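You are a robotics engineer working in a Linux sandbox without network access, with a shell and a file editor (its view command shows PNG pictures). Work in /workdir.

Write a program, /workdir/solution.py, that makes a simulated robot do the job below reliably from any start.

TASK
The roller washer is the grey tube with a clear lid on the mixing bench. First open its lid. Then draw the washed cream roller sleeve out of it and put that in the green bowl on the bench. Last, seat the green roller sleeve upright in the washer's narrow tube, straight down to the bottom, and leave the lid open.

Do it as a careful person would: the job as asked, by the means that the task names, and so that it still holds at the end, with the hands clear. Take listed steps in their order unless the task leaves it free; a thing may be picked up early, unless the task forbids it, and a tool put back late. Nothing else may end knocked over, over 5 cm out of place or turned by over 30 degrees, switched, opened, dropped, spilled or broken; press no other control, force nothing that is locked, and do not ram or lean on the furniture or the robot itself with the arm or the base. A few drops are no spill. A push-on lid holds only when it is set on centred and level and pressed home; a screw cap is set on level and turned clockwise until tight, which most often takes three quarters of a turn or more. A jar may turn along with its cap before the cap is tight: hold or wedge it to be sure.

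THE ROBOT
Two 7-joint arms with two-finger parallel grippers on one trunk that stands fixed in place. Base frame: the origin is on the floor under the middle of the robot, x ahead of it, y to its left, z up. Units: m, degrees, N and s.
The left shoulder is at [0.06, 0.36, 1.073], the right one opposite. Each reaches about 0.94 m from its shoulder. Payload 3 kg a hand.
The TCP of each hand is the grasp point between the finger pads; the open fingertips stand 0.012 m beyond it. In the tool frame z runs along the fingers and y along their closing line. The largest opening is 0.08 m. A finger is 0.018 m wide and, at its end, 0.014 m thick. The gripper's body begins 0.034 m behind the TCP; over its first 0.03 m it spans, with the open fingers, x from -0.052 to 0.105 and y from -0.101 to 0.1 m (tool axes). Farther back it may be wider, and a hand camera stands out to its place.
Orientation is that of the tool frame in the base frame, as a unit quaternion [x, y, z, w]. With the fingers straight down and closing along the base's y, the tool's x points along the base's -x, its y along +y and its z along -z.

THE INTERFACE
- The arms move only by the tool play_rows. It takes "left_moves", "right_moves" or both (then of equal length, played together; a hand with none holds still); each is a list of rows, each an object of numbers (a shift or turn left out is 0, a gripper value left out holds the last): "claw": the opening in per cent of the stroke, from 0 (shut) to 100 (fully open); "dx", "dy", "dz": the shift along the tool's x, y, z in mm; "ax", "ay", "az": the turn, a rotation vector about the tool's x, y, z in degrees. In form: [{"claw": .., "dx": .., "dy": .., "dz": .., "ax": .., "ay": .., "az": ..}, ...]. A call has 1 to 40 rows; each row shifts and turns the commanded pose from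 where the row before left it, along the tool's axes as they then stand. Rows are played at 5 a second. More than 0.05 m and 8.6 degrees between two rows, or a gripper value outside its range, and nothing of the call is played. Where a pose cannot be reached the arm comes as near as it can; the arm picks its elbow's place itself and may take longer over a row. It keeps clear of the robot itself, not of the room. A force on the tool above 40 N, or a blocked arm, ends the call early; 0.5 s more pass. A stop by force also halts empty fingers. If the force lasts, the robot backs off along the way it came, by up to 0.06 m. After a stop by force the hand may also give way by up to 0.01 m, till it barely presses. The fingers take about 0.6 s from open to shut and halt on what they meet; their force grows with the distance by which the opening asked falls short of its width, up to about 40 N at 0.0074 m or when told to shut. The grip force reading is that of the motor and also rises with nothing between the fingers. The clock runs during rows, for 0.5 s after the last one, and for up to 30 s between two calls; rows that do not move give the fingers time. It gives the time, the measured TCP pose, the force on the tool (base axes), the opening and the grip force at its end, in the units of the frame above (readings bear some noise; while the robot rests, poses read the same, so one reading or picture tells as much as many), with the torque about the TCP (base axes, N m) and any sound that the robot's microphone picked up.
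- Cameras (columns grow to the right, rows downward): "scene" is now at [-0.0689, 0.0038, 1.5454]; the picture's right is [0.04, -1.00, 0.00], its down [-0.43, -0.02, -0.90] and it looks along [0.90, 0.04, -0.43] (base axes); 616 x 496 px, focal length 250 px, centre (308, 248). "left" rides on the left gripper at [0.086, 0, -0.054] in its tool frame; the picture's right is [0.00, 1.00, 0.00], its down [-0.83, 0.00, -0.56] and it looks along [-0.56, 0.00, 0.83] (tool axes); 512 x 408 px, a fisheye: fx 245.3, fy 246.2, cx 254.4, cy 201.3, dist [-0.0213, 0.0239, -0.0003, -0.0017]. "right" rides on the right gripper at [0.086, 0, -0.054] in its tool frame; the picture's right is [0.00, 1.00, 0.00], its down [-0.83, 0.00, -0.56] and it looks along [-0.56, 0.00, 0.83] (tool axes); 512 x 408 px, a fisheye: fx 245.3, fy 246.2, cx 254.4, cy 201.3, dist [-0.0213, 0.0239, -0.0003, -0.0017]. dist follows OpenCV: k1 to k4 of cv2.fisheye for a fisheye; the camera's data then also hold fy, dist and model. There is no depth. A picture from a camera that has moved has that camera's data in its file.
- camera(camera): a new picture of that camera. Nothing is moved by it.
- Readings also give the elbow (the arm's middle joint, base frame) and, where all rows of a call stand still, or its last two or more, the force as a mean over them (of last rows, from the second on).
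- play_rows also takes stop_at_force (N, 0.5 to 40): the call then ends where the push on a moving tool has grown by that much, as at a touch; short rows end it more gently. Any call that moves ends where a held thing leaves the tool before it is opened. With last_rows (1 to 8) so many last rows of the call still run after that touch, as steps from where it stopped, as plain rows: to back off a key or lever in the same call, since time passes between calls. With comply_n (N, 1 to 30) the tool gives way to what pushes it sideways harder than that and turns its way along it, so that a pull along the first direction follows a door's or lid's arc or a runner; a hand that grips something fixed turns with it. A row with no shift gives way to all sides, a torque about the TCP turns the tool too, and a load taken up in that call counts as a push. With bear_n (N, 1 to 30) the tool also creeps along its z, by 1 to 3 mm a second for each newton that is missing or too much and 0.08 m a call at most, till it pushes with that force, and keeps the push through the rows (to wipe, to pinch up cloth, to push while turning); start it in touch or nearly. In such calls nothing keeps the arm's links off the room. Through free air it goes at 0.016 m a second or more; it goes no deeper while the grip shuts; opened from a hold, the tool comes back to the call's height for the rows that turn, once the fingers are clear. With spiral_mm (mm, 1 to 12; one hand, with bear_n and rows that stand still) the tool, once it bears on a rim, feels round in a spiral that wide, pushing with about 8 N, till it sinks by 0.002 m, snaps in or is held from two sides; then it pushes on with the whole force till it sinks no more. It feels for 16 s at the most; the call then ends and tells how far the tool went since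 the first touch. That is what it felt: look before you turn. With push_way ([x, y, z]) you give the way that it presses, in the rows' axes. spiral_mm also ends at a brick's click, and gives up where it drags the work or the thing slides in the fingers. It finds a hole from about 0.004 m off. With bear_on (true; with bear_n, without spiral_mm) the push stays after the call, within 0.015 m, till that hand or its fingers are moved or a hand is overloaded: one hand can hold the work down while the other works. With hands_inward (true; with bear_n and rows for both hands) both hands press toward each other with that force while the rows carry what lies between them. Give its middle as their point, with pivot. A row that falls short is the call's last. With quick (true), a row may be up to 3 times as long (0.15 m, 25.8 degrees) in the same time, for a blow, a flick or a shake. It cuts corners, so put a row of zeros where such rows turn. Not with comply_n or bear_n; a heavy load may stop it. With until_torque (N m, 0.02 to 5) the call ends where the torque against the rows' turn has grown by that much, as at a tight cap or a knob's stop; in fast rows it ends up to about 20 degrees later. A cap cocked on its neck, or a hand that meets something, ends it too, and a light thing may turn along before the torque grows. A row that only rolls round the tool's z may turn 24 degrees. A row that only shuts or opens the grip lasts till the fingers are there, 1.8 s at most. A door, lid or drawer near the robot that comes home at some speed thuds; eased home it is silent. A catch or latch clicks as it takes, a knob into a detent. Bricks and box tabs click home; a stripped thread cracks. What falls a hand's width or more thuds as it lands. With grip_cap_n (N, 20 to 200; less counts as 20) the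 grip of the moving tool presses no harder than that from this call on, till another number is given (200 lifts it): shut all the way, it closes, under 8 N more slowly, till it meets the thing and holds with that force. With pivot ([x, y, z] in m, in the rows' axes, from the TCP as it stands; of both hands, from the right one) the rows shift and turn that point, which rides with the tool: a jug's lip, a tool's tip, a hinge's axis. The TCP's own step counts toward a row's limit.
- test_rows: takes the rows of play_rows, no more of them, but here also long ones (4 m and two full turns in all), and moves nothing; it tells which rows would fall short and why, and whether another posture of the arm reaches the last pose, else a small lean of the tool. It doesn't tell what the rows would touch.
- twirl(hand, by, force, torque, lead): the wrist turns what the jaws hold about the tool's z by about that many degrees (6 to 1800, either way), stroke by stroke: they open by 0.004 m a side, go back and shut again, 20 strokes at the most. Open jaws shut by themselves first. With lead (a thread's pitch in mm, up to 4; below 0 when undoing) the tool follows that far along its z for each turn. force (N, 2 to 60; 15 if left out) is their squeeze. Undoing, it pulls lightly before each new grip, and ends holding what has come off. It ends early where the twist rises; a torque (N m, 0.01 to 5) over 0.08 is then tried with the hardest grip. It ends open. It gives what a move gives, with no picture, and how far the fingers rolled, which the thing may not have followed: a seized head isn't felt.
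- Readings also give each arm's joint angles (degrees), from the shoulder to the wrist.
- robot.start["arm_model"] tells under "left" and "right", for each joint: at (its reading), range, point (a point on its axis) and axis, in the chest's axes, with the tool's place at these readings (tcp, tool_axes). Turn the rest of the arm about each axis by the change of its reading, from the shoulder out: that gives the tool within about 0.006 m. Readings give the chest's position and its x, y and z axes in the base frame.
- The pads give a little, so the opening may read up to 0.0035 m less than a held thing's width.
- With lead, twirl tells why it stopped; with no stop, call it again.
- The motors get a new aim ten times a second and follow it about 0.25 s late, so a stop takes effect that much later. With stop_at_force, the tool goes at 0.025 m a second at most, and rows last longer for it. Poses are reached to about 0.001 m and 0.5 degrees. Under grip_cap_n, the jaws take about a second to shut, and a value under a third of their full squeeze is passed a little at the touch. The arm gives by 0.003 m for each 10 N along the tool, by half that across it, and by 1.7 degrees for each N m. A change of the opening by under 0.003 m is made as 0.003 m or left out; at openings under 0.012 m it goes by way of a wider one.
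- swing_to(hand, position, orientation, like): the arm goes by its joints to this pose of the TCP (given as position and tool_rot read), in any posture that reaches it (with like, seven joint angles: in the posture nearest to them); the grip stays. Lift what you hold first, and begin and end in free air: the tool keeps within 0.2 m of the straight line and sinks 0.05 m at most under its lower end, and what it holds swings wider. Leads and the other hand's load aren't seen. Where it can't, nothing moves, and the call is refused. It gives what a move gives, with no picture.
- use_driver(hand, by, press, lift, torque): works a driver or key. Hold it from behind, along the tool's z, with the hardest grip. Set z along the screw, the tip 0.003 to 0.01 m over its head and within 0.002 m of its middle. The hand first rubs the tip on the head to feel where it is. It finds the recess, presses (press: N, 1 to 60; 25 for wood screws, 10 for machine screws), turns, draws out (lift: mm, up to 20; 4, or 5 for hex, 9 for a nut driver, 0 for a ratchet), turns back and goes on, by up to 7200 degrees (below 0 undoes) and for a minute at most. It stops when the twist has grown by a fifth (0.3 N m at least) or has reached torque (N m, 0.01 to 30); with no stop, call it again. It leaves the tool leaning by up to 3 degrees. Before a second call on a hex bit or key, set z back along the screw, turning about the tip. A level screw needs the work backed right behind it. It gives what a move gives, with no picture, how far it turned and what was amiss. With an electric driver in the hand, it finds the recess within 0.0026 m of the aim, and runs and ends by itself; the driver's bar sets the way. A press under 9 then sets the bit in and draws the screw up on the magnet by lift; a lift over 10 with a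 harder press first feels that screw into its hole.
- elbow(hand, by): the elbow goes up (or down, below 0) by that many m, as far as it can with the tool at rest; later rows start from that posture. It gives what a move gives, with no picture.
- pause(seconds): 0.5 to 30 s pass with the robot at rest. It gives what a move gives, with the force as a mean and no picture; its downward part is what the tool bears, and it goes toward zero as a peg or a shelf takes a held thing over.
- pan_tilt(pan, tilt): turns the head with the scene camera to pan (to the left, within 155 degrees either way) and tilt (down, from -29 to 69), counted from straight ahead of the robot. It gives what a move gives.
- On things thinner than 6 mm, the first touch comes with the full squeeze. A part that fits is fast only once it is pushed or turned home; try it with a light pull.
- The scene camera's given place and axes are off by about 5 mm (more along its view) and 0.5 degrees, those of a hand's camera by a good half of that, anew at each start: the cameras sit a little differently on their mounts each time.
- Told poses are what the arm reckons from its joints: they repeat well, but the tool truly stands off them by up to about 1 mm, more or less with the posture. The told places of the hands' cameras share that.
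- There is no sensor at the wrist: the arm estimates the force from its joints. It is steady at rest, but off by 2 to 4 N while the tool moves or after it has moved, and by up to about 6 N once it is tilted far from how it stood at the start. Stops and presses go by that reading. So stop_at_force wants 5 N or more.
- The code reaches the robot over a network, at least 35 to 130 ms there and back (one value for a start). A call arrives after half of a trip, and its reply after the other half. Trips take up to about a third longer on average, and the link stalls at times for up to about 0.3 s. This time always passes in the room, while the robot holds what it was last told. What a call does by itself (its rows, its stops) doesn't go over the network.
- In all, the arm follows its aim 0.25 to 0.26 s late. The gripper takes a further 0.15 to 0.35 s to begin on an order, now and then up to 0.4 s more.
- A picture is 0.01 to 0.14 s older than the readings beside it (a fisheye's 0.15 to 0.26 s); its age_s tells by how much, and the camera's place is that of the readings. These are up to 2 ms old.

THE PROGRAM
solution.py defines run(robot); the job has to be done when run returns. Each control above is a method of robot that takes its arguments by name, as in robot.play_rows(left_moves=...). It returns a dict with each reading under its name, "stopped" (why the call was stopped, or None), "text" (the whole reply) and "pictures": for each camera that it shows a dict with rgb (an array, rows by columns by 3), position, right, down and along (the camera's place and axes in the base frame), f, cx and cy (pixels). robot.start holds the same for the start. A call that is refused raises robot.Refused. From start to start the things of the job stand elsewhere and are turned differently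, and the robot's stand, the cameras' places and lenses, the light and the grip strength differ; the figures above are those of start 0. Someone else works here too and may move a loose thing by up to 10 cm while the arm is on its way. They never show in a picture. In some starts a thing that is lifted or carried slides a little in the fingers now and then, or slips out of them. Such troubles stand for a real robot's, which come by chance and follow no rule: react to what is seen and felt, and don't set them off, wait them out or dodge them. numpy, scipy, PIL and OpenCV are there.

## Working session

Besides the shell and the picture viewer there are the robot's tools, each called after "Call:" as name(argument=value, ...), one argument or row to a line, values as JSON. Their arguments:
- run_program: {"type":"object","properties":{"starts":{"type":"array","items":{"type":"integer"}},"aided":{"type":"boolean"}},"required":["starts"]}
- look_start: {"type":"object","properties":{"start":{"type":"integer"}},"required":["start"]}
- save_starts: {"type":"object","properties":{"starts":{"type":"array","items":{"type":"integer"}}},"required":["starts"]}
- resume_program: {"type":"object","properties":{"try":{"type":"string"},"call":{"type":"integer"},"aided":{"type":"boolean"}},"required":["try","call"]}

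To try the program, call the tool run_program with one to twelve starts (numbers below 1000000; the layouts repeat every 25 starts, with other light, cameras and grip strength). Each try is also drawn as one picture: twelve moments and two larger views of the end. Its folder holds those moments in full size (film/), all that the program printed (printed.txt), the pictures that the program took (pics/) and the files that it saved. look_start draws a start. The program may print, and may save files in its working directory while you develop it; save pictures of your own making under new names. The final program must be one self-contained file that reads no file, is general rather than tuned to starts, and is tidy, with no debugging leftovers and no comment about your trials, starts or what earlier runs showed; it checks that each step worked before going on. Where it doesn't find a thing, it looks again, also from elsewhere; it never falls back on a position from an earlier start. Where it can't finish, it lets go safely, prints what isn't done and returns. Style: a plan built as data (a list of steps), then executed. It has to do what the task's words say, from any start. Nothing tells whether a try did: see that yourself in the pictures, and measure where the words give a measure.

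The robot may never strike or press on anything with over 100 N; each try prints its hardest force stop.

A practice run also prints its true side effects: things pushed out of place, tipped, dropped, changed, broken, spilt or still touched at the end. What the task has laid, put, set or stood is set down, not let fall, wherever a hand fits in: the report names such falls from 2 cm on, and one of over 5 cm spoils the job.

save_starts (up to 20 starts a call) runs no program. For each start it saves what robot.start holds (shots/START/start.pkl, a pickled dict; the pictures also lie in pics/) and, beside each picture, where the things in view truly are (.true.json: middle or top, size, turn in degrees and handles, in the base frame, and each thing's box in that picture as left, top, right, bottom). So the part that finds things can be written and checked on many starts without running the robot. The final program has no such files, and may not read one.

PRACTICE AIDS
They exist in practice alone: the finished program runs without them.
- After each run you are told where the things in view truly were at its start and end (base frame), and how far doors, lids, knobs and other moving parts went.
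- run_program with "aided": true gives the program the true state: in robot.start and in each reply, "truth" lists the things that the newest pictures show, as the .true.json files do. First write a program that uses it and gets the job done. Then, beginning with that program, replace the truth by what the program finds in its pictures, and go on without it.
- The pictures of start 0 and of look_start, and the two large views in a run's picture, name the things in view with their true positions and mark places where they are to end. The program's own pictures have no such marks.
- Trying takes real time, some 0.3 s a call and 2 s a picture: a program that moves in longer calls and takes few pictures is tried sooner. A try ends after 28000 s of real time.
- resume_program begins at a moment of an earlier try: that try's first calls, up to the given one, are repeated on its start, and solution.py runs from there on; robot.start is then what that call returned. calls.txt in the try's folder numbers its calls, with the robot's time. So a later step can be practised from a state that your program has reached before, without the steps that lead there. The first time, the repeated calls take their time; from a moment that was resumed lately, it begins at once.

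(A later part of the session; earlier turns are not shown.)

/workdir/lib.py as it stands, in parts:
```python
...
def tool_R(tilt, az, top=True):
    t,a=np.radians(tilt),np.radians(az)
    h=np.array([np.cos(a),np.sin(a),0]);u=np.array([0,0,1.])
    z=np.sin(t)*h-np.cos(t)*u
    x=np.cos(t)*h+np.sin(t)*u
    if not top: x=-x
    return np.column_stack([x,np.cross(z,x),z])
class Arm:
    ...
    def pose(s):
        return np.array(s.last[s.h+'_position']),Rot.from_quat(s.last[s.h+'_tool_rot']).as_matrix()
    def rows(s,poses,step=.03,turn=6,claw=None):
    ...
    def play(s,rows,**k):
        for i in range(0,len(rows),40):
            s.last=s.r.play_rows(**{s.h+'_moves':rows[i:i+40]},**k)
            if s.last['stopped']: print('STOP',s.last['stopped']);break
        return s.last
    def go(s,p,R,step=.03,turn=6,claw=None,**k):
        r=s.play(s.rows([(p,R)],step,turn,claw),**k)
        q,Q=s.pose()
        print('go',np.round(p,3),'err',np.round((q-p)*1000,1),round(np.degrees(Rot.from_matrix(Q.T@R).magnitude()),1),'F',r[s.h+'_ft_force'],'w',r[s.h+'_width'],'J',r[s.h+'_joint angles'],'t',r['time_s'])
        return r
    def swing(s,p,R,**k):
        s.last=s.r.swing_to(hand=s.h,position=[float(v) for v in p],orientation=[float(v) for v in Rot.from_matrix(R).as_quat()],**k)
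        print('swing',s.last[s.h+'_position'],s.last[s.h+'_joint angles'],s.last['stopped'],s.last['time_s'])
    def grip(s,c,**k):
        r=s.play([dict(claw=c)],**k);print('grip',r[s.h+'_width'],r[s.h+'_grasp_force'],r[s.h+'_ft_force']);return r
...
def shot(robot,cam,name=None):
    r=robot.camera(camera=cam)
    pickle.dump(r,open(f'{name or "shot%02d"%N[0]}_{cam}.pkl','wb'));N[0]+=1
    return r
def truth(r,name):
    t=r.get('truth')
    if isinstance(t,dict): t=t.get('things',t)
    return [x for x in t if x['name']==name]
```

Call:
run_program(
  starts=[6],
  aided=true,
)

```text
start 6: the program ran to its end; ended at 31 s after 26 calls; force stops 0; side effects: none; picture: runs/003_start6/film.png
truly, at the start (base frame, m): roller washer lid middle [0.774, -0.21, 0.977], turned to -0.0 degrees (shut 0.0, open 120.0); used roller sleeve middle [0.78, -0.21, 0.916], turned 90.0 degrees; plaster bowl middle [0.906, -0.001, 0.863], turned 9.0 degrees; used roller sleeve middle [0.652, -0.178, 0.88], turned 161.0 degrees; water doser amount dial middle [0.832, 0.265, 1.205], turned to 0.0 degrees (shut 0.0, open 180.0); water doser stopcock middle [0.882, 0.03, 1.171], turned to -0.0 degrees (shut 0.0, open 90.0)
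truly, at the end (base frame, m): roller washer lid middle [0.774, -0.21, 0.977], turned to -0.0 degrees (shut 0.0, open 120.0); used roller sleeve middle [0.78, -0.21, 0.916], turned 90.0 degrees; plaster bowl middle [0.906, -0.001, 0.863], turned 9.0 degrees; used roller sleeve middle [0.652, -0.178, 0.88], turned 161.0 degrees; roller washer tube top [0.78, -0.21, 0.856], turned -90.0 degrees; roller washer water valve middle [0.743, -0.125, 0.917], turned to -0.0 degrees (shut 0.0, open 90.0); roller washer flow wheel middle [0.73, -0.21, 0.89], turned to 0.0 degrees (shut 0.0, open 360.0); water doser stopcock middle [0.882, 0.03, 1.171], turned to -0.0 degrees (shut 0.0, open 90.0); water doser start button middle [0.836, 0.095, 1.22], slid to -0.0 (shut 0.0, open 0.004); water doser amount dial middle [0.832, 0.265, 1.205], turned to 0.0 degrees (shut 0.0, open 180.0)
truly, parts that move: roller washer lid turns from 0 (shut) to 120 (open) degrees: -0 at the start, -0 to -0 on the way, -0 at the end; water doser amount dial turns from 0 (shut) to 180 (open) degrees: 0 at the start, 0 to 0 on the way, 0 at the end; water doser stopcock turns from 0 (shut) to 90 (open) degrees: -0 at the start, -0 to -0 on the way, -0 at the end; roller washer flow wheel turns from 0 (shut) to 360 (open) degrees: 0 at the start, 0 to 0 on the way, 0 at the end; roller washer water valve turns from 0 (shut) to 90 (open) degrees: -0 at the start, -0 to -0 on the way, -0 at the end; water doser start button slides from 0 (shut) to 4 (open) mm: -0 at the start, -0 to -0 on the way, -0 at the end
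 0.0799
left_grasp_force: 0.0
left_joint angles: [16.9, -2.9, 5.5, 98.6, 0.3, 84.3, 22.5]
left_elbow: [0.1209, 0.3331, 1.393]
right_position: [0.5001, -0.2998, 1.1993]
right_tool_rot: [0.0, 1.0, 0.0, 0.0]
right_ft_force: [-0.6, -0.8, 0.2]
right_torque: [0.23, 0.08, 0.02]
right_width: 0.0799
right_grasp_force: 0.1
right_joint angles: [1.2, -21.2, 5.5, 121.8, 2.0, 79.3, 6.0]
right_elbow: [0.022, -0.3529, 1.3972]
right joints allow a turn about the tool's z of: [120.0, -270.0]
chest position: [0.0004, 0.0002, 1.0729]
chest axes: [[1.0, 0.0001, -0.0001], [-0.0001, 1.0, 0.0], [0.0001, 0.0, 1.0]]
head pan, tilt: [-9.9, 32.4] [] ['stopped', 'text', 'time_s', 'left_position', 'left_tool_rot', 'left_ft_force', 'left_torque', 'left_width', 'left_grasp_force', 'left_joint angles', 'left_elbow', 'right_position', 'right_tool_rot', 'right_ft_force', 'right_torque', 'right_width', 'right_grasp_force', 'right_joint angles', 'right_elbow', "right joints allow a turn about the tool's z of", 'chest position', 'chest axes', 'head pan, tilt', 'truth', 'pictures']
every row is in reach
every row is in reach
swing [0.5496, -0.2499, 1.2001] [55.5, -38.4, -40.1, 143.0, -55.4, 30.5, -137.9] None 5.9
go [0.45 0.15 1.2 ] err [-0.5 -0.1 -0.1] 0.2 F [1.5, 0.5, 0.4] w 0.0799 J [18.9, -21.6, 7.9, 122.1, 2.9, 79.2, 25.9] t 7.3
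go [0.52 0.05 1.2 ] err [ 0.3 -0.8 -0.1] 0.4 F [-1.1, 0.8, -2.3] w 0.0799 J [42.8, -12.2, -17.5, 122.0, 44.9, 57.1, -86.4] t 12.5
go [0.45 0.25 1.2 ] err [-0.8  0.   0.5] 0.6 F [1.1, 0.4, 0.8] w 0.0799 J [11.2, -27.8, 3.6, 127.4, 1.9, 80.8, 14.3] t 16.5
go [ 0.68 -0.21  1.1 ] err [-0.1 -0.3 -0.8] 0.5 F [0.0, 1.4, 1.0] w 0.0799 J [77.3, 4.2, -63.4, 131.0, 4.4, 2.6, -179.2] t 18.5
go [ 0.64 -0.21  1.02] err [0.2 1.1 0.2] 0.3 F [0.3, 1.9, 1.2] w 0.0799 J [21.5, 3.5, -5.7, 132.2, -147.6, 28.9, -23.2] t 22.4
go [ 0.74 -0.21  1.1 ] err [ 0.6 -0.9 -0.3] 0.1 F [0.3, 1.4, 0.2] w 0.0799 J [-7.6, 11.8, 18.2, 117.8, -25.6, 6.5, -157.1] t 24.7
go [ 0.74 -0.33  1.04] err [-1.2 -0.3  2.6] 0.4 F [0.7, -0.5, 1.4] w 0.0799 J [-75.8, 79.8, 85.7, 115.1, -58.4, 24.3, -208.2] t 26.9
go [ 0.7  -0.1   1.08] err [  8.2 -47.8  -8.5] 9.6 F [1.0, -0.1, -1.5] w 0.0799 J [-61.1, 98.7, 92.5, 119.3, -163.8, 33.6, -113.4] t 29.3
go [ 0.7  -0.2   1.08] err [ 8.  45.  -4.9] 19.3 F [1.7, 0.3, -1.3] w 0.0799 J [-61.9, 98.9, 92.4, 118.3, -163.7, 29.7, -113.9] t 30.1
go [0.68 0.   1.08] err [  26.8 -147.8   -2.9] 17.6 F [0.9, 0.4, -0.7] w 0.0799 J [-61.1, 98.8, 92.7, 118.4, -163.9, 30.6, -113.4] t 31.0
```

```bash
cd /workdir; ls -R runs/003_start6; head -c 2500 runs/003_start6/printed.txt; cat runs/003_start6/calls.txt
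```

```text
runs/003_start6:
calls.txt
film
film.png
pics
printed.txt
shot00_scene.pkl
shot01_right.pkl
shot02_left.pkl
shot03_right.pkl
shot04_right.pkl
shot05_right.pkl
shot06_right.pkl
shot07_right.pkl
shot08_right.pkl
shot09_right.pkl
shot10_scene.pkl
solution.py

runs/003_start6/film:
00_0s.png
01_6s.png
02_6s.png
03_8s.png
04_17s.png
05_17s.png
06_22s.png
07_22s.png
08_29s.png
09_31s.png
10_31s.png
11_31s.png

runs/003_start6/pics:
000_left.json
000_left.png
000_right.json
000_right.png
000_scene.json
000_scene.png
008_scene.json
008_scene.png
009_right.json
009_right.png
011_left.json
011_left.png
015_right.json
015_right.png
018_right.json
018_right.png
020_right.json
020_right.png
022_right.json
022_right.png
025_right.json
025_right.png
027_right.json
027_right.png
029_right.json
029_right.png
030_scene.json
030_scene.png
[{'name': 'roller washer lid', 'centre': [0.774, -0.21, 0.977], 'handles': [[0.699, -0.21, 0.98]], 'moves': 'turns', 'axis': [0.0, 1.0, 0.0], 'pivot': [0.834, -0.21, 0.938], 'now': -0.0, 'shut_open': [0.0, 120.0]}, {'name': 'used roller sleeve', 'centre': [0.78, -0.21, 0.916], 'size': [0.054, 0.054, 0.12], 'yaw': 90.0, 'tilt': 0, 'foot_top_z': [0.856, 0.976]}, {'name': 'plaster bowl', 'centre': [0.906, -0.001, 0.863], 'size': [0.14, 0.136, 0.086], 'yaw': 9.0, 'tilt': 0, 'foot_top_z': [0.82, 0.906]}, {'name': 'used roller sleeve', 'centre': [0.652, -0.178, 0.88], 'size': [0.054, 0.054, 0.12], 'yaw': 161.0, 'tilt': 0, 'foot_top_z': [0.82, 0.94]}, {'name': 'water doser amount dial', 'centre': [0.832, 0.265, 1.205], 'handles': [[0.826, 0.265, 1.205]], 'moves': 'turns', 'axis': [1.0, 0.0, 0.0], 'pivot': [0.84, 0.265, 1.205], 'now': 0.0, 'shut_open': [0.0, 180.0]}, {'name': 'water doser stopcock', 'centre': [0.882, 0.03, 1.171], 'handles': [[0.878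, 0.03, 1.148]], 'moves': 'turns', 'axis': [-1.0, 0.0, 0.0], 'pivot': [0.904, 0.03, 1.19], 'now': -0.0, 'shut_open': [0.0, 90.0]}]
go [ 0.5 -0.3  1.2] err [ 0.1  0.2 -0.7] 0.0 F [-0.6, -0.8, 0.2] w 0.0799 J [1.2, -21.2, 5.5, 121.8, 2.0, 79.3, 6.0] t 1.7
time_s: 1.7
left_position: [0.5634, 0.1508, 1.2294]
left_tool_rot: [-0.001, 1.0, 0.0, 0.0]
left_ft_force: [0.5, 0.8, 0.1]
left_torque: [-0.07, 0.01, 0.05]
left_width: 0.0799
left_grasp_force: 0.0
left_joint angles: [16.9, -2.9, 5.5, 98.6, 0.3, 84.3, 22.5]
left_elbow: [0.1209, 0.3331, 1.393]
right_position: [0.5001, -0.2998, 1.1993]
right_tool_rot: [0.0, 1.0, 0.0, 0.0]
right_ft_force: [-0.6, -0.8, 0.2]
right_torque: [0.23, 0.08, 0.02]
right_width: 0.0799
right_grasp_force: 0.1
right_joint angles: [1.2, -21.2, 5.5, 121.8, 2.0, 79.3, 6.0]
right_elbow: [0.022, -0.3529, 1.3972]
right joints allow a turn about the tool's z of: [120.0, -270.0]
chest position: [0.0004, 0.0002, 1.0729]
chest axes: [[1.0, 0.0001, -0.0001], [-0.0001, 1.0, 0.0], [0.0001, 0.0, 1.0]]
head pan, tilt: [-9.9, 32.4] [] ['stopped', 'text', 'time_s', 'left_position', 'left_tool_rot', 'left_ft_force', 'left_torque', 'left_width', 'left_grasp_force', 'left_joint angles', 'left_elbow', 'right_position', 'right_tool_rot', 'right_ft_force', 'right_torque', 'right_width', 'right_grasp_force', 'right_joint angles', 'right_elbow', "right joints allow a turn about the tool's z of", 'chest position', 'chest axes', 'head pan, tilt', 'truth', 'pictures']
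every row is in reach
every row is in reach
swing [0.5496, -0.2491 1.7 s play_rows
2 1.8 s test_rows
3 1.8 s test_rows
4 5.9 s swing_to
5 7.3 s play_rows
6 8.4 s pan_tilt
7 8.4 s camera
8 8.5 s camera
9 12.5 s play_rows
10 12.5 s camera
11 16.5 s play_rows
12 18.5 s play_rows
13 18.6 s camera
14 22.4 s play_rows
15 22.5 s camera
16 24.7 s play_rows
17 24.8 s camera
18 26.9 s play_rows
19 27.0 s camera
20 29.3 s play_rows
21 29.4 s camera
22 30.1 s play_rows
23 30.2 s camera
24 31.0 s play_rows
25 31.0 s camera
26 31.1 s camera
```

View /workdir/runs/003_start6/film.png

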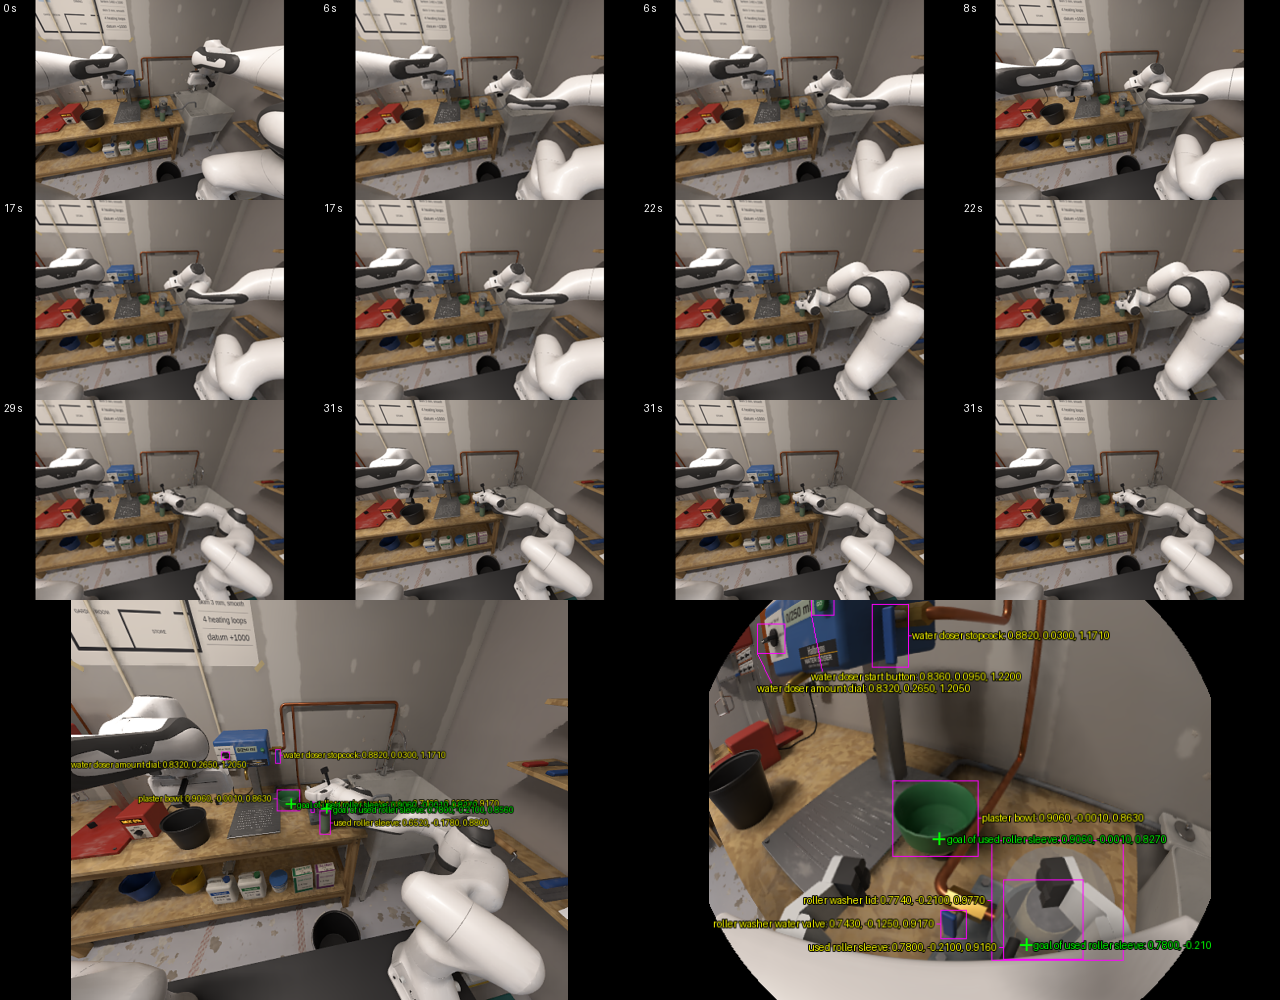

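```bash
cd /workdir; cat > tile.py <<'E'
import sys,cv2,numpy as np
out=sys.argv[1];k=float(sys.argv[2]);n=int(sys.argv[3]);fs=sys.argv[4:]
ims=[]
for f in fs:
    im=cv2.imread(f);im=cv2.resize(im,(int(512*k),int(408*k)),interpolation=cv2.INTER_CUBIC if k>1 else cv2.INTER_AREA)
    cv2.putText(im,f.split('/')[-1] if 'runs' not in f else f.split('/')[1]+' '+f.split('/')[-1],(5,15),0,.5,(0,255,255),1);ims.append(im)
while len(ims)%n: ims.append(ims[0]*0)
cv2.imwrite(out,np.vstack([np.hstack(ims[i:i+n]) for i in range(0,len(ims),n)]))
E
P=runs/003_start6/pics; python3 tile.py v/a.png 1.6 2 $P/011_left.png $P/015_right.png $P/018_right.png $P/022_right.png
```

```text
(no output)
```

View /workdir/v/a.png

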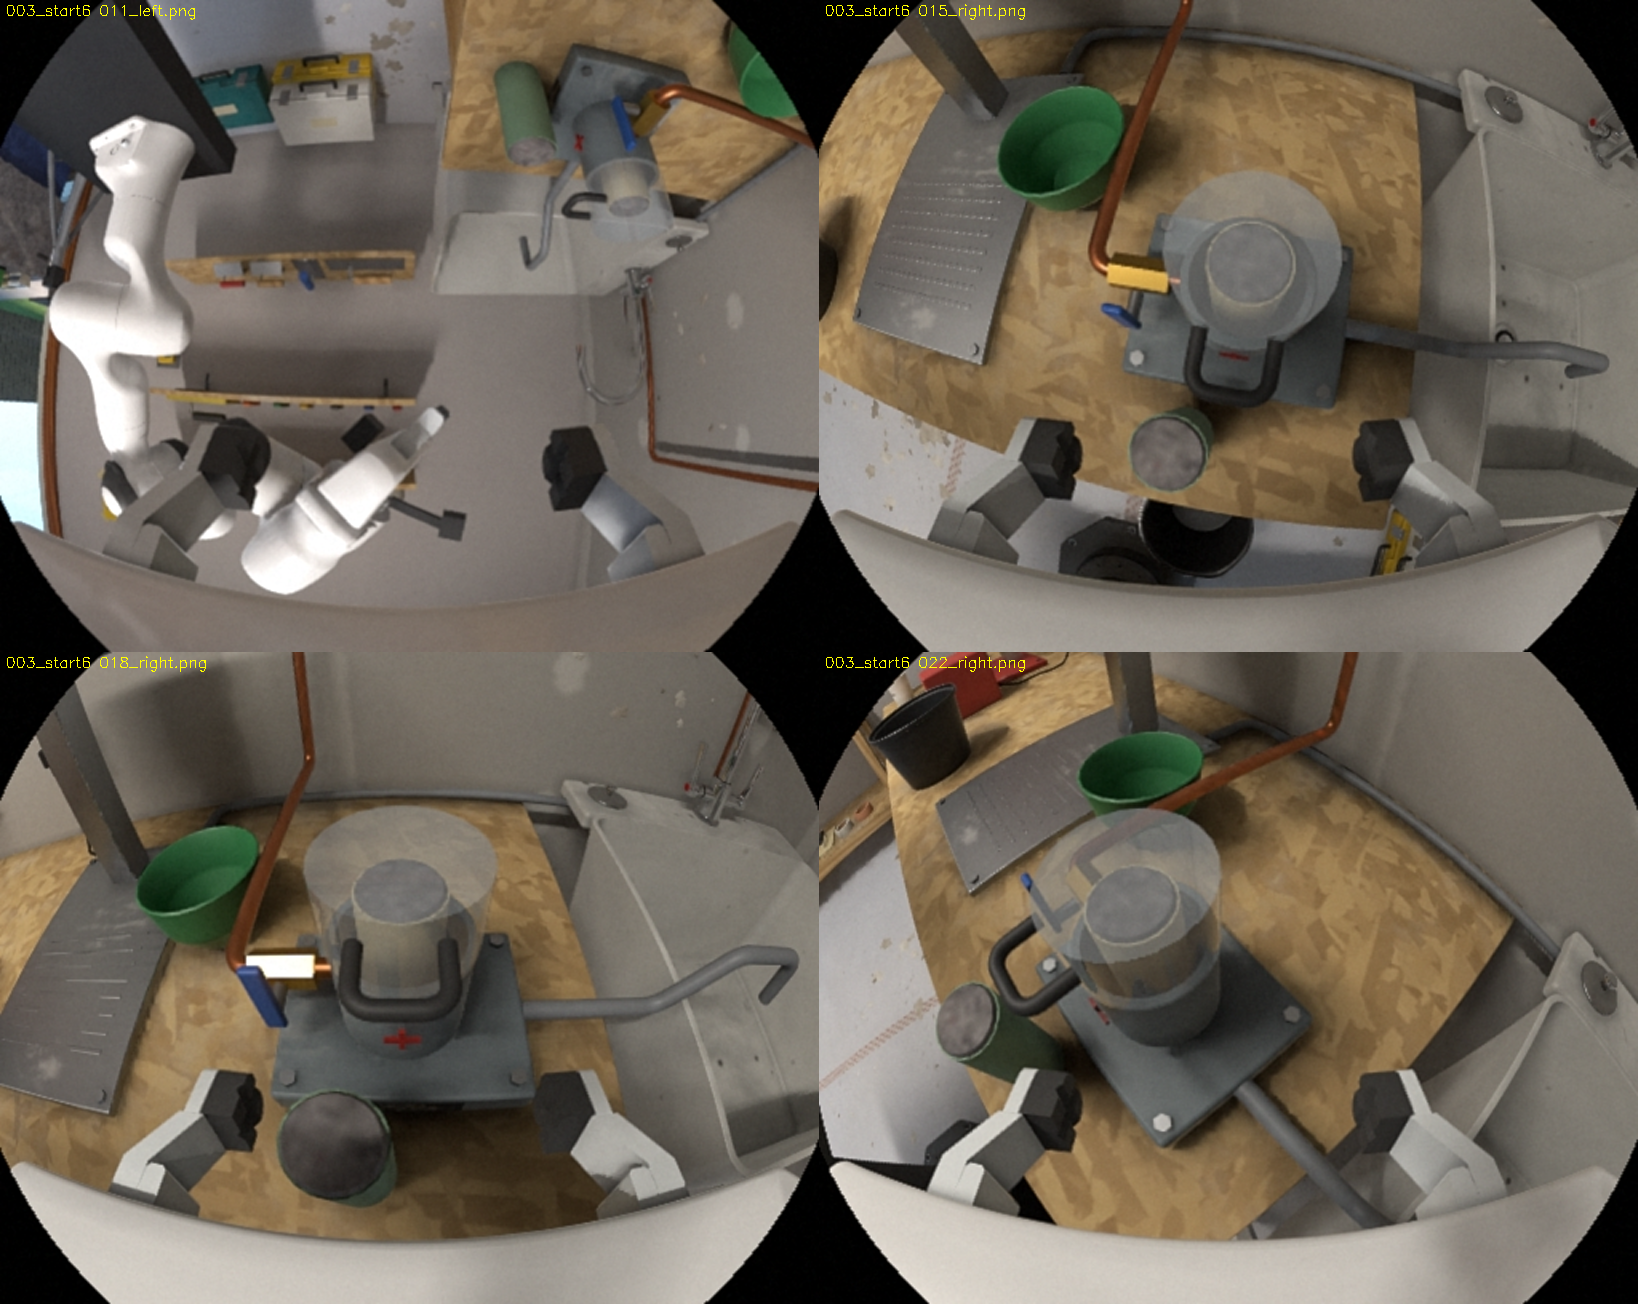

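```bash
cd /workdir; cat > vis.py <<'E'
import numpy as np,cv2,pickle,json
def load(png):
    c=json.load(open(png[:-4]+'.json'));c={k:(np.array(v) if isinstance(v,list) else v) for k,v in c.items()}
    c['rgb']=cv2.imread(png)[...,::-1].copy();return c
def project(c,P):
    d=np.asarray(P,float)-c['position'];x,y,z=d@c['right'],d@c['down'],d@c['along']
    if c.get('model')=='fisheye':
        r=np.hypot(x,y)+1e-12;th=np.arctan2(r,z);k=c['dist'];t2=th*th
        s=th*(1+t2*(k[0]+t2*(k[1]+t2*(k[2]+t2*k[3]))))/r
    else: s=1/z
    return np.stack([c['cx']+c['f']*x*s,c['cy']+c.get('fy',c['f'])*y*s],-1)
def ray(c,uv):
    uv=np.asarray(uv,float);x=(uv[...,0]-c['cx'])/c['f'];y=(uv[...,1]-c['cy'])/c.get('fy',c['f'])
    if c.get('model')=='fisheye':
        r=np.hypot(x,y)+1e-12;th=r.copy();k=c['dist']
        for _ in range(8):
            t2=th*th;th=r/(1+t2*(k[0]+t2*(k[1]+t2*(k[2]+t2*k[3]))))
        x,y,z=x/r*np.sin(th),y/r*np.sin(th),np.cos(th)
    else: z=np.ones_like(x)
    d=x[...,None]*c['right']+y[...,None]*c['down']+z[...,None]*c['along']
    return d/np.linalg.norm(d,axis=-1,keepdims=True)
def tri(obs):
    A=np.zeros((3,3));b=np.zeros(3)
    for c,uv in obs:
        d=ray(c,uv);M=np.eye(3)-np.outer(d,d);A+=M;b+=M@c['position']
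    p=np.linalg.solve(A,b)
    return p,[round(float(np.linalg.norm(project(c,p)-uv)),1) for c,uv in obs]
def circle(c,r,n=60):
    a=np.linspace(0,2*np.pi,n);return np.array(c)+r*np.stack([np.cos(a),np.sin(a),0*a],-1)
def draw(im,c,P,k,col=(255,0,0)):
    uv=(project(c,P)+.5)*k-.5
    cv2.polylines(im,[np.round(uv*8).astype(np.int32)],False,col,1,cv2.LINE_AA,3)
E
cat > t1.py <<'E'
from vis import *
P='runs/003_start6/pics/'
L,a,b,c=[load(P+f) for f in['011_left.png','015_right.png','018_right.png','022_right.png']]
def u(x,y,i): return (np.array([x-819*(i%2),y-652*(i//2)])+.5)/1.6-.5
W=np.array([.78,-.21,0])
for n,o in dict(boltFL=[(a,u(1136,358,1)),(b,u(288,1078,2)),(c,u(1049,965,3))],
 boltFR=[(a,u(1322,392,1)),(b,u(517,1078,2)),(c,u(1162,1122,3))],
 boltBR=[(a,u(1346,257,1)),(b,u(497,940,2)),(c,u(1291,1015,3))],
 cross=[(a,u(1234,354,1)),(b,u(402,1040,2)),(c,u(1102,1015,3)),(L,u(579,142,0))],
 pipe1=[(a,u(1098,260,1)),(b,u(236,958,2)),(L,u(668,92,0))],
 pipe2=[(b,u(308,762,2)),(c,u(1334,728,3))],
 sleevetop=[(a,u(1250,263,1)),(b,u(400,890,2)),(c,u(1132,903,3)),(L,u(628,205,0))],
 lidtop=[(b,u(400,857,2)),(c,u(1127,872,3))],
 valvetop=[(a,u(1107,308,1)),(b,u(246,970,2)),(c,u(1027,879,3)),(L,u(630,148,0))],
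 hose=[(a,u(1600,360,1)),(b,u(790,958,2)),(L,u(530,266,0))],
 greentop=[(a,u(1168,453,1)),(b,u(334,1145,2)),(c,u(967,1020,3)),(L,u(533,151,0))],
 ).items():
    p,e=tri(o);print(n,np.round(p-W,4),e)
ims=[]
for cam in(L,a,b,c):
    k=3;im=cv2.resize(cam['rgb'],None,fx=k,fy=k,interpolation=cv2.INTER_CUBIC)
    for z,r in[(.976,.027),(.938,.048),(.938,.041),(1.016,.05),(.85,.048)]: draw(im,cam,circle(W+[0,0,z],r),k)
    draw(im,cam,W+np.array([[-.045,.022,.98],[-.081,.022,.98],[-.081,-.022,.98],[-.045,-.022,.98]]),k,(0,255,0))
    x,y=(project(cam,W+[-.02,0,.95])*k).astype(int);im=np.pad(im,((400,400),(400,400),(0,0)))
    ims.append(im[y+400-300:y+400+300,x+400-350:x+400+350])
cv2.imwrite('v/a.png',np.vstack([np.hstack(ims[:2]),np.hstack(ims[2:])])[...,::-1])
E
python3 t1.py
```

```text
boltFL [-0.0648  0.0872  0.8611] [2.3, 1.0, 1.8]
boltFR [-0.0642 -0.0781  0.8592] [1.6, 0.7, 1.3]
boltBR [ 0.0596 -0.0796  0.8675] [2.3, 1.3, 1.5]
cross [-0.0504  0.0029  0.8921] [4.0, 1.8, 2.0, 2.3]
pipe1 [0.0042 0.1259 0.9062] [2.5, 3.0, 4.1]
pipe2 [0.3519 0.1353 0.9092] [0.1, 0.1]
sleevetop [-0.0028  0.0039  0.9762] [3.5, 1.6, 0.3, 2.3]
lidtop [-3.000e-04  4.600e-03  9.986e-01] [0.3, 0.3]
valvetop [-0.0424  0.0882  0.9583] [4.2, 0.9, 0.9, 2.6]
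hose [-8.000e-04 -3.834e-01  9.192e-01] [3.5, 1.9, 2.5]
greentop [-0.1277  0.0353  0.9378] [3.4, 0.7, 1.1, 2.0]
```

View /workdir/v/a.png

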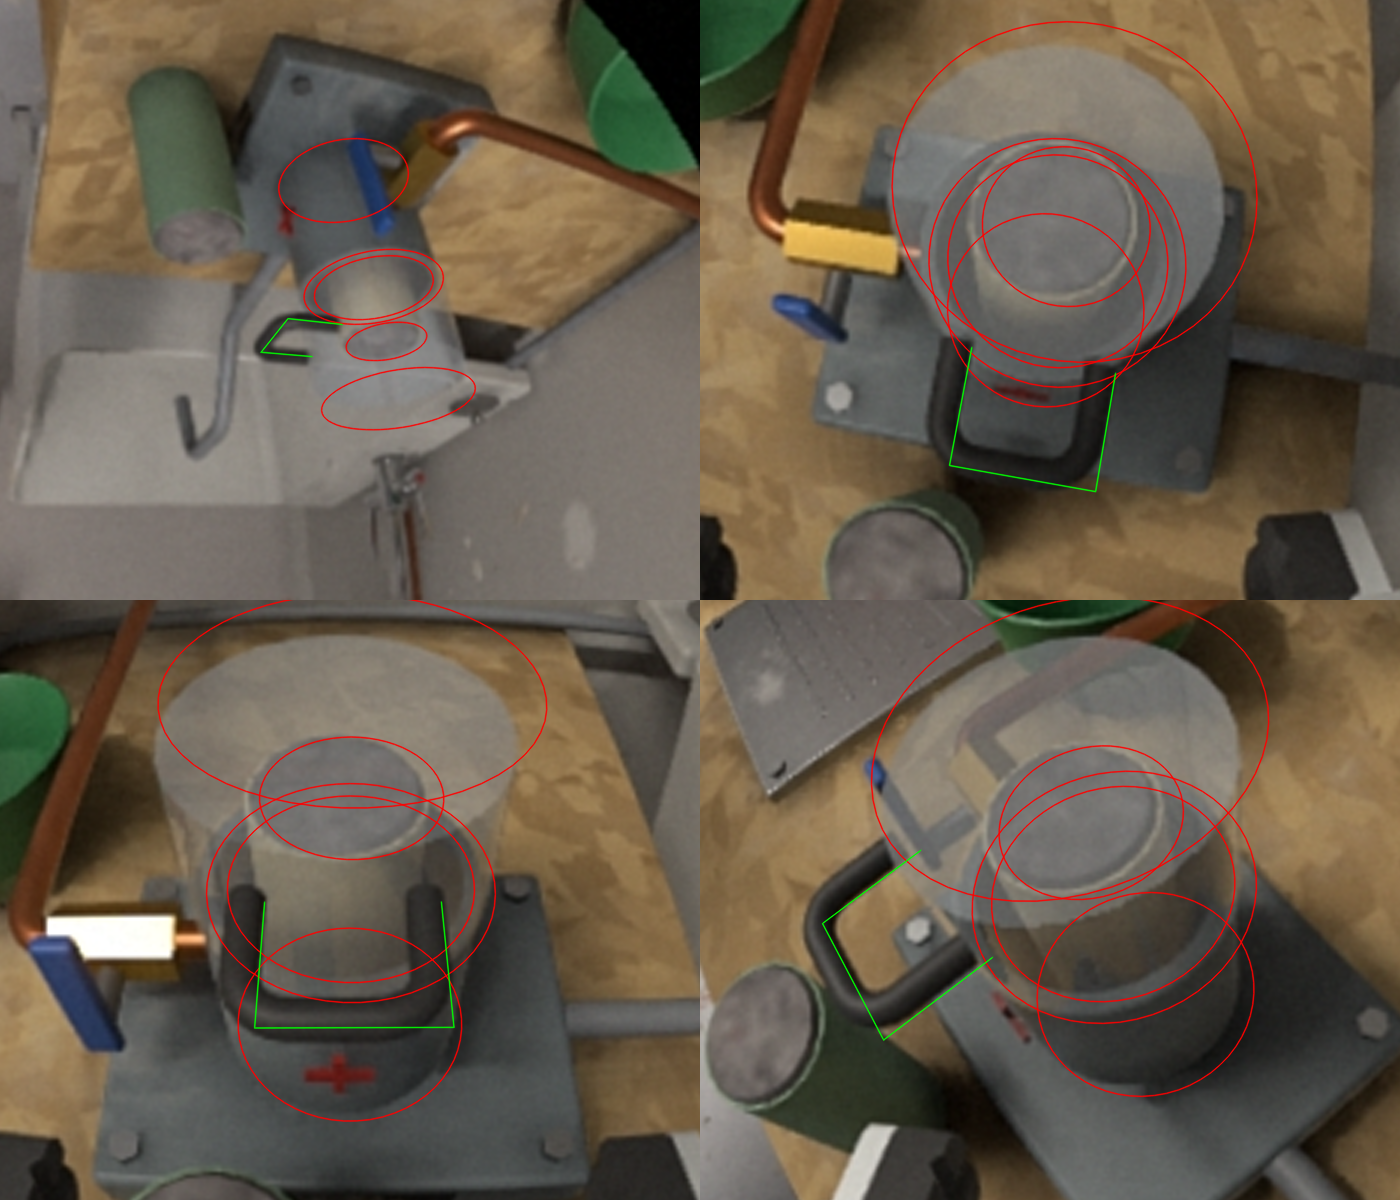

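```bash
cd /workdir; cat > kin.py <<'E'
import numpy as np,pickle
from scipy.spatial.transform import Rotation as Rot
from scipy.optimize import least_squares
from lib import tool_R
class Kin:
    def __init__(s,st,h):
        m=st['arm_model'][h];s.at=np.array(m['at']);s.rng=np.array(m['range']);s.pt=np.array(m['point']);s.ax=np.array(m['axis']);s.ax/=np.linalg.norm(s.ax,axis=1)[:,None]
        s.tcp=np.array(m['tcp']);s.R=np.array(m['tool_axes']).T;s.c=np.array(st['chest position'])
    def fk(s,q):
        R=np.eye(3);t=np.zeros(3);pts=[]
        Q=Rot.from_rotvec(s.ax*np.radians(q-s.at)[:,None]).as_matrix()
        for i in range(7):
            pts.append(R@s.pt[i]+t+s.c)
            t=t+R@(s.pt[i]-Q[i]@s.pt[i]);R=R@Q[i]
        return R@s.tcp+t+s.c,R@s.R,np.array(pts)
    def ik(s,p,R,q0,w=1e-4):
        def f(q):
            a,B,_=s.fk(q);return np.r_[(a-p)*10,Rot.from_matrix(B.T@R).as_rotvec(),w*(q-q0)*[0,0,1,0,.3,0,0]]
        r=least_squares(f,q0,bounds=(s.rng[:,0]+2,s.rng[:,1]-2));return r.x,np.linalg.norm(r.fun[:3])*100
if __name__=='__main__':
    st=pickle.load(open('shots/0/start.pkl','rb'))
    np.set_printoptions(suppress=True,precision=1,linewidth=150)
    for h,wx,wy in[('right',.78,-.21),('right',.78,-.16),('right',.83,-.01),('left',.78,.14)]:
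        K=Kin(st,h);print(h,wx,wy)
        for t in(30,45):
          for th in(0,40,75,100,120):
            a=np.radians(17.3+th);p=np.array([wx+.054-.127*np.cos(a),wy,.938+.127*np.sin(a)])
            q,e=K.ik(p,tool_R(t,0),np.array([10,20,0,90,0,40,-175.]));print('  ',t,th,q,round(e,1))
E
python3 kin.py
```

```text
right 0.78 -0.21
   30 0 [  13.5   18.2   -1.8  119.6  -23.1   13.8 -146.9] 0.0
   30 40 [  13.    19.8   -0.8  106.1  -13.7   25.3 -156.8] 0.0
   30 75 [  12.    31.4   -0.7   85.1   -9.5   34.4 -162. ] 0.0
   30 100 [  11.3   43.9   -0.7   66.3   -7.7   40.5 -164.5] 0.0
   30 120 [  10.8   56.7   -0.6   47.8   -6.6   46.1 -166. ] 0.0
   45 0 [  8.6  20.1  -1.8 115.1 -89.3   4.4 -85.4] 0.0
   45 40 [  11.8   19.6   -3.6  111.1  -47.5    6.8 -125.9] 0.0
   45 75 [  12.2   29.3   -3.    95.1  -27.2   12.5 -145.5] 0.0
   45 100 [  11.6   40.    -2.5   80.   -20.2   16.6 -152.6] 0.0
   45 120 [  11.1   49.7   -2.2   67.3  -17.    19.3 -155.8] 0.0
right 0.78 -0.16
   30 0 [  18.    20.1   -2.   116.1  -26.8   16.6 -139.7] 0.0
   30 40 [  17.2   22.    -1.   102.5  -16.8   27.6 -150.7] 0.0
   30 75 [  15.9   33.8   -0.9   80.9  -11.9   36.8 -157. ] 0.0
   30 100 [  15.    47.2   -0.8   60.5   -9.6   43.5 -160.1] 0.0
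   30 120 [  14.3   64.7   -0.7   33.4   -8.    53.  -162.6] 0.0
   45 0 [ 14.5  21.2  -2.4 113.6 -83.6   8.1 -87.1] 0.0
   45 40 [  16.1   21.3   -3.3  107.6  -50.3   10.8 -120. ] 0.0
   45 75 [  16.    31.3   -3.1   91.1  -31.6   15.9 -138.7] 0.0
   45 100 [  15.3   42.3   -2.8   75.5  -24.1   19.8 -146.4] 0.0
   45 120 [  14.6   52.6   -2.5   61.7  -20.4   22.9 -150.4] 0.0
right 0.83 -0.01
   30 0 [  29.2   36.7   -2.1   88.2  -24.7   30.4 -133.5] 0.0
   30 40 [  27.6   42.3   -1.4   68.9  -17.8   42.9 -143. ] 0.0
   30 75 [  28.5   66.5  -13.5   26.8   -0.4   55.  -153.8] 5.5
   30 100 [  26.2   70.7  -12.7   26.8   -0.2   39.3 -155. ] 26.2
   30 120 [  24.9   74.2  -12.3   26.8   -0.2   30.5 -155.5] 49.0
   45 0 [  29.3   35.7   -4.3   92.6  -58.3   18.9 -102.6] 0.0
   45 40 [  28.    38.6   -3.5   80.   -40.2   25.2 -122.6] 0.0
   45 75 [  25.8   55.7   -2.6   49.1  -26.6   36.3 -138.7] 0.0
   45 100 [  28.7   73.   -21.5   26.8   -0.2   32.4 -150. ] 17.2
   45 120 [  27.1   76.3  -21.    26.8   -0.1   24.1 -150.3] 43.4
left 0.78 0.14
   30 0 [  19.9   21.1   -2.   114.3  -27.8   17.8 -137.3] 0.0
   30 40 [  18.9   23.    -1.1  100.7  -17.8   28.7 -148.4] 0.0
   30 75 [  17.5   35.1   -1.    78.8  -12.7   37.9 -155.1] 0.0
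   30 100 [  16.4   49.    -0.9   57.3  -10.2   45.1 -158.6] 0.0
   30 120 [  17.8   68.7   -8.5   26.8   -0.5   54.8 -163. ] 1.2
   45 0 [ 16.9  21.9  -2.6 112.7 -81.3   9.6 -87.8] 0.0
   45 40 [  17.9   22.2   -3.3  106.   -50.7   12.4 -118.4] 0.0
   45 75 [  17.6   32.3   -3.1   89.2  -32.8   17.4 -136.6] 0.0
   45 100 [  16.7   43.5   -2.8   73.2  -25.2   21.4 -144.5] 0.0
   45 120 [  16.    54.2   -2.5   58.7  -21.3   24.8 -148.7] 0.0
```

```bash
cd /workdir; cat > e2.py <<'E'
def run(robot):
    A=Arm(robot,'right');L=Arm(robot,'left')
    lid=truth(robot.start,'roller washer lid')[0];H=np.array(lid['pivot']);W=np.array([H[0]-.054,H[1],0])
    robot.pan_tilt(pan=-10,tilt=35)
    L.go([.45,.25,1.2],tool_R(0,0,False))
    A.swing([.6,W[1],1.15],tool_R(20,0),like=[14,0,0,120,-15,30,-155])
    def P(th,g=-.066):
        a=np.radians(th);x,z=g-.054,.042
        return H+[x*np.cos(a)+z*np.sin(a),0,-x*np.sin(a)+z*np.cos(a)]
    def T(th): return tool_R(20+th/120*12,0)
    def now(): 
        r=shot(robot,'right');print('   lid',[t['now'] for t in truth(r,'roller washer lid')],[l for l in r['text'].split('\n') if 'sound' in l or 'heard' in l])
    A.go(P(0)+[-.02,0,.06],T(0));now()
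    A.go(P(0),T(0),step=.015);now()
    A.grip(0,grip_cap_n=20);now()
    for a,b in[(0,15),(15,30),(30,45)]:
        r=A.play(A.rows([(P(t),T(t)) for t in np.linspace(a,b,4)[1:]]));print(b,r['right_ft_force'],r['right_torque'],r['right_width'],r['right_joint angles'],np.round((A.pose()[0]-P(b))*1000,1));now()
    r=A.grip(100);print(r['text']);robot.pause(seconds=2);now()
E
cat lib.py e2.py > solution.py
```

```text
(no output)
```

Call:
run_program(
  starts=[0],
  aided=true,
)

```text
start 0: the program ran to its end; ended at 22 s after 18 calls; force stops 0; side effects: none; picture: runs/004_start0/film.png
truly, at the start (base frame, m): roller washer lid middle [0.773, -0.21, 0.977], turned to -0.0 degrees (shut 0.0, open 120.0); used roller sleeve middle [0.78, -0.21, 0.916], turned 90.0 degrees; plaster bowl middle [0.802, -0.002, 0.863], turned -97.0 degrees; used roller sleeve middle [0.635, -0.332, 0.88], turned 53.0 degrees; water doser stopcock middle [0.882, 0.03, 1.171], turned to -0.0 degrees (shut 0.0, open 90.0); roller washer water valve middle [0.743, -0.125, 0.917], turned to -0.0 degrees (shut 0.0, open 90.0)
truly, at the end (base frame, m): roller washer lid middle [0.821, -0.21, 1.009], turned to 46.8 degrees (shut 0.0, open 120.0); used roller sleeve middle [0.78, -0.21, 0.916], turned 90.0 degrees; plaster bowl middle [0.802, -0.002, 0.863], turned -97.0 degrees; used roller sleeve middle [0.635, -0.332, 0.88], turned 53.0 degrees; roller washer water valve middle [0.743, -0.125, 0.917], turned to -0.0 degrees (shut 0.0, open 90.0); roller washer flow wheel middle [0.729, -0.21, 0.89], turned to 0.0 degrees (shut 0.0, open 360.0); water doser stopcock middle [0.882, 0.03, 1.171], turned to -0.0 degrees (shut 0.0, open 90.0);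 water doser start button middle [0.836, 0.095, 1.22], slid to -0.0 (shut 0.0, open 0.004); water doser amount dial middle [0.832, 0.265, 1.205], turned to 0.0 degrees (shut 0.0, open 180.0)
truly, parts that move: roller washer lid turns from 0 (shut) to 120 (open) degrees: -0 at the start, -0 to 46.9 on the way, 46.8 at the end; water doser stopcock turns from 0 (shut) to 90 (open) degrees: -0 at the start, -0 to -0 on the way, -0 at the end; roller washer water valve turns from 0 (shut) to 90 (open) degrees: -0 at the start, -0 to -0 on the way, -0 at the end; roller washer flow wheel turns from 0 (shut) to 360 (open) degrees: 0 at the start, 0 to 0 on the way, 0 at the end; water doser start button slides from 0 (shut) to 4 (open) mm: -0 at the start, -0 to -0 on the way, -0 at the end; water doser amount dial turns from 0 (shut) to 180 (open) degrees: 0 at the start, 0 to 0 on the way, 0 at the end
go [0.45 0.25 1.2 ] err [ 0.2 -0.6  0.1] 0.1 F [-0.4, -0.2, -0.2] w 0.08 J [19.8, -28.0, -3.2, 127.7, -1.5, 80.2, 17.2] t 3.1
swing [0.5997, -0.2096, 1.1507] [10.9, -10.2, 5.7, 124.3, -6.7, 46.9, -159.5] None 7.6
go [ 0.694 -0.21   1.04 ] err [ 0.4 -0.3 -1.5] 0.4 F [-1.7, -1.1, 0.0] w 0.08 J [9.5, 11.3, 4.5, 115.1, -9.1, 34.6, -159.8] t 9.4
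   lid [-0.0] []
go [ 0.714 -0.21   0.98 ] err [-0.2  0.3  1. ] 0.3 F [-1.2, -1.0, 1.0] w 0.08 J [9.7, 18.9, 3.6, 113.6, -11.8, 28.3, -157.3] t 11.1
   lid [-0.0] []
grip 0.0529 19.5 [-0.3, -1.3, 2.6]
   lid [-0.0] []
15 [-0.8, -3.9, -1.8] [0.31, -0.21, 0.3] 0.0529 [9.3, 18.7, 4.0, 109.7, -11.6, 31.7, -158.5] [-0.3 -0.2 -1.1]
   lid [15.3] []
30 [2.3, -3.3, -5.9] [0.07, -0.14, 0.41] 0.0529 [8.9, 20.0, 4.1, 104.8, -11.8, 33.2, -159.0] [ 0.7  0.  -1.9]
   lid [31.7] []
45 [2.0, -1.9, -10.3] [-0.15, 0.04, -0.16] 0.0529 [8.4, 23.1, 4.5, 98.1, -11.2, 35.8, -160.3] [-0.4 -0.1 -4.4]
   lid [46.9] []
grip 0.08 0.0 [-1.7, -1.1, -0.1]
time_s: 19.4
left_position: [0.45, 0.2498, 1.2005]
left_tool_rot: [0.0, 1.0, 0.0, 0.0]
left_ft_force: [-1.1, 0.2, 0.3]
left_mean force: [-1.13, 0.21, 0.34]
left_torque: [-0.08, -0.05, 0.12]
left_width: 0.08
left_grasp_force: 0.2
left_joint angles: [19.7, -28.0, -3.1, 127.6, -1.5, 80.4, 17.2]
left_elbow: [-0.0099, 0.3902, 1.3909]
right_position: [0.7782, -0.2101, 1.0483]
right_tool_rot: [0.978, 0.001, 0.209, -0.002]
right_ft_force: [-1.7, -1.1, -0.1]
right_mean force: [-1.6, -1.23, -0.34]
right_torque: [0.09, -0.11, -0.1]
right_width: 0.08
right_grasp_force: 0.0
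right_joint angles: [8.3, 23.1, 4.5, 98.2, -11.2, 35.6, -160.3]
right_elbow: [0.2561, -0.3252, 1.331]
right joints allow a turn about the tool's z of: [310.0, -60.0]
chest position: [-0.0001, 0.0001, 1.0729]
chest axes: [[1.0, 0.0, 0.0], [0.0, 1.0, 0.0], [0.0, 0.0, 1.0]]
head pan, tilt: [-10.0, 34.9]
   lid [46.8] []
```

```bash
cd /workdir; python3 tile.py v/a.png 1.1 3 $(ls runs/004_start0/pics/*right.png | tail -6)
cat > e2.py <<'E'
def run(robot):
    A=Arm(robot,'right');L=Arm(robot,'left')
    lid=truth(robot.start,'roller washer lid')[0];H=np.array(lid['pivot']);W=np.array([H[0]-.054,H[1],0])
    robot.pan_tilt(pan=-10,tilt=35)
    L.go([.45,.25,1.2],tool_R(0,0,False))
    A.swing([.6,W[1],1.15],tool_R(20,0),like=[14,0,0,120,-15,30,-155])
    def P(th,g=-.066):
        a=np.radians(th);x,z=g-.054,.042
        return H+[x*np.cos(a)+z*np.sin(a),0,-x*np.sin(a)+z*np.cos(a)]
    def T(th): return tool_R(20+th/120*12,0)
    def now(): 
        r=shot(robot,'right');print('   lid',[t['now'] for t in truth(r,'roller washer lid')],[l for l in r['text'].split('\n') if 'sound' in l or 'heard' in l])
    A.go(P(0)+[-.02,0,.06],T(0))
    A.go(P(0),T(0),step=.015)
    A.grip(0,grip_cap_n=20)
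    for a in range(0,105,15):
        b=a+15
        r=A.play(A.rows([(P(t),T(t)) for t in np.linspace(a,b,4)[1:]]));print(b,r['right_ft_force'],r['right_torque'],r['right_width'],r['right_joint angles'],np.round((A.pose()[0]-P(b))*1000,1));now()
    r=A.grip(100);now()
    A.go(P(105)+[-.06,0,.04],T(105));now()
    A.go(W+[-.02,0,1.05],tool_R(30,12));now()
    A.go(W+[-.09,0,1.05],tool_R(30,12));now()
    A.go(W+[0,0,.962],tool_R(30,12));now()
    A.grip(0,grip_cap_n=200);now()
    A.go(W+[0,0,1.07],tool_R(30,12));now()
    A.go(W+[-.08,.02,1.07],tool_R(30,12));now();shot(robot,'scene')
    A.go(W+[0,0,1.07],tool_R(30,12))
    A.go(W+[0,0,.955],tool_R(30,12),stop_at_force=6);now()
    A.grip(100);A.go(W+[-.02,0,1.05],tool_R(30,12));now()
E
cat lib.py e2.py > solution.py
```

```text
(no output)
```

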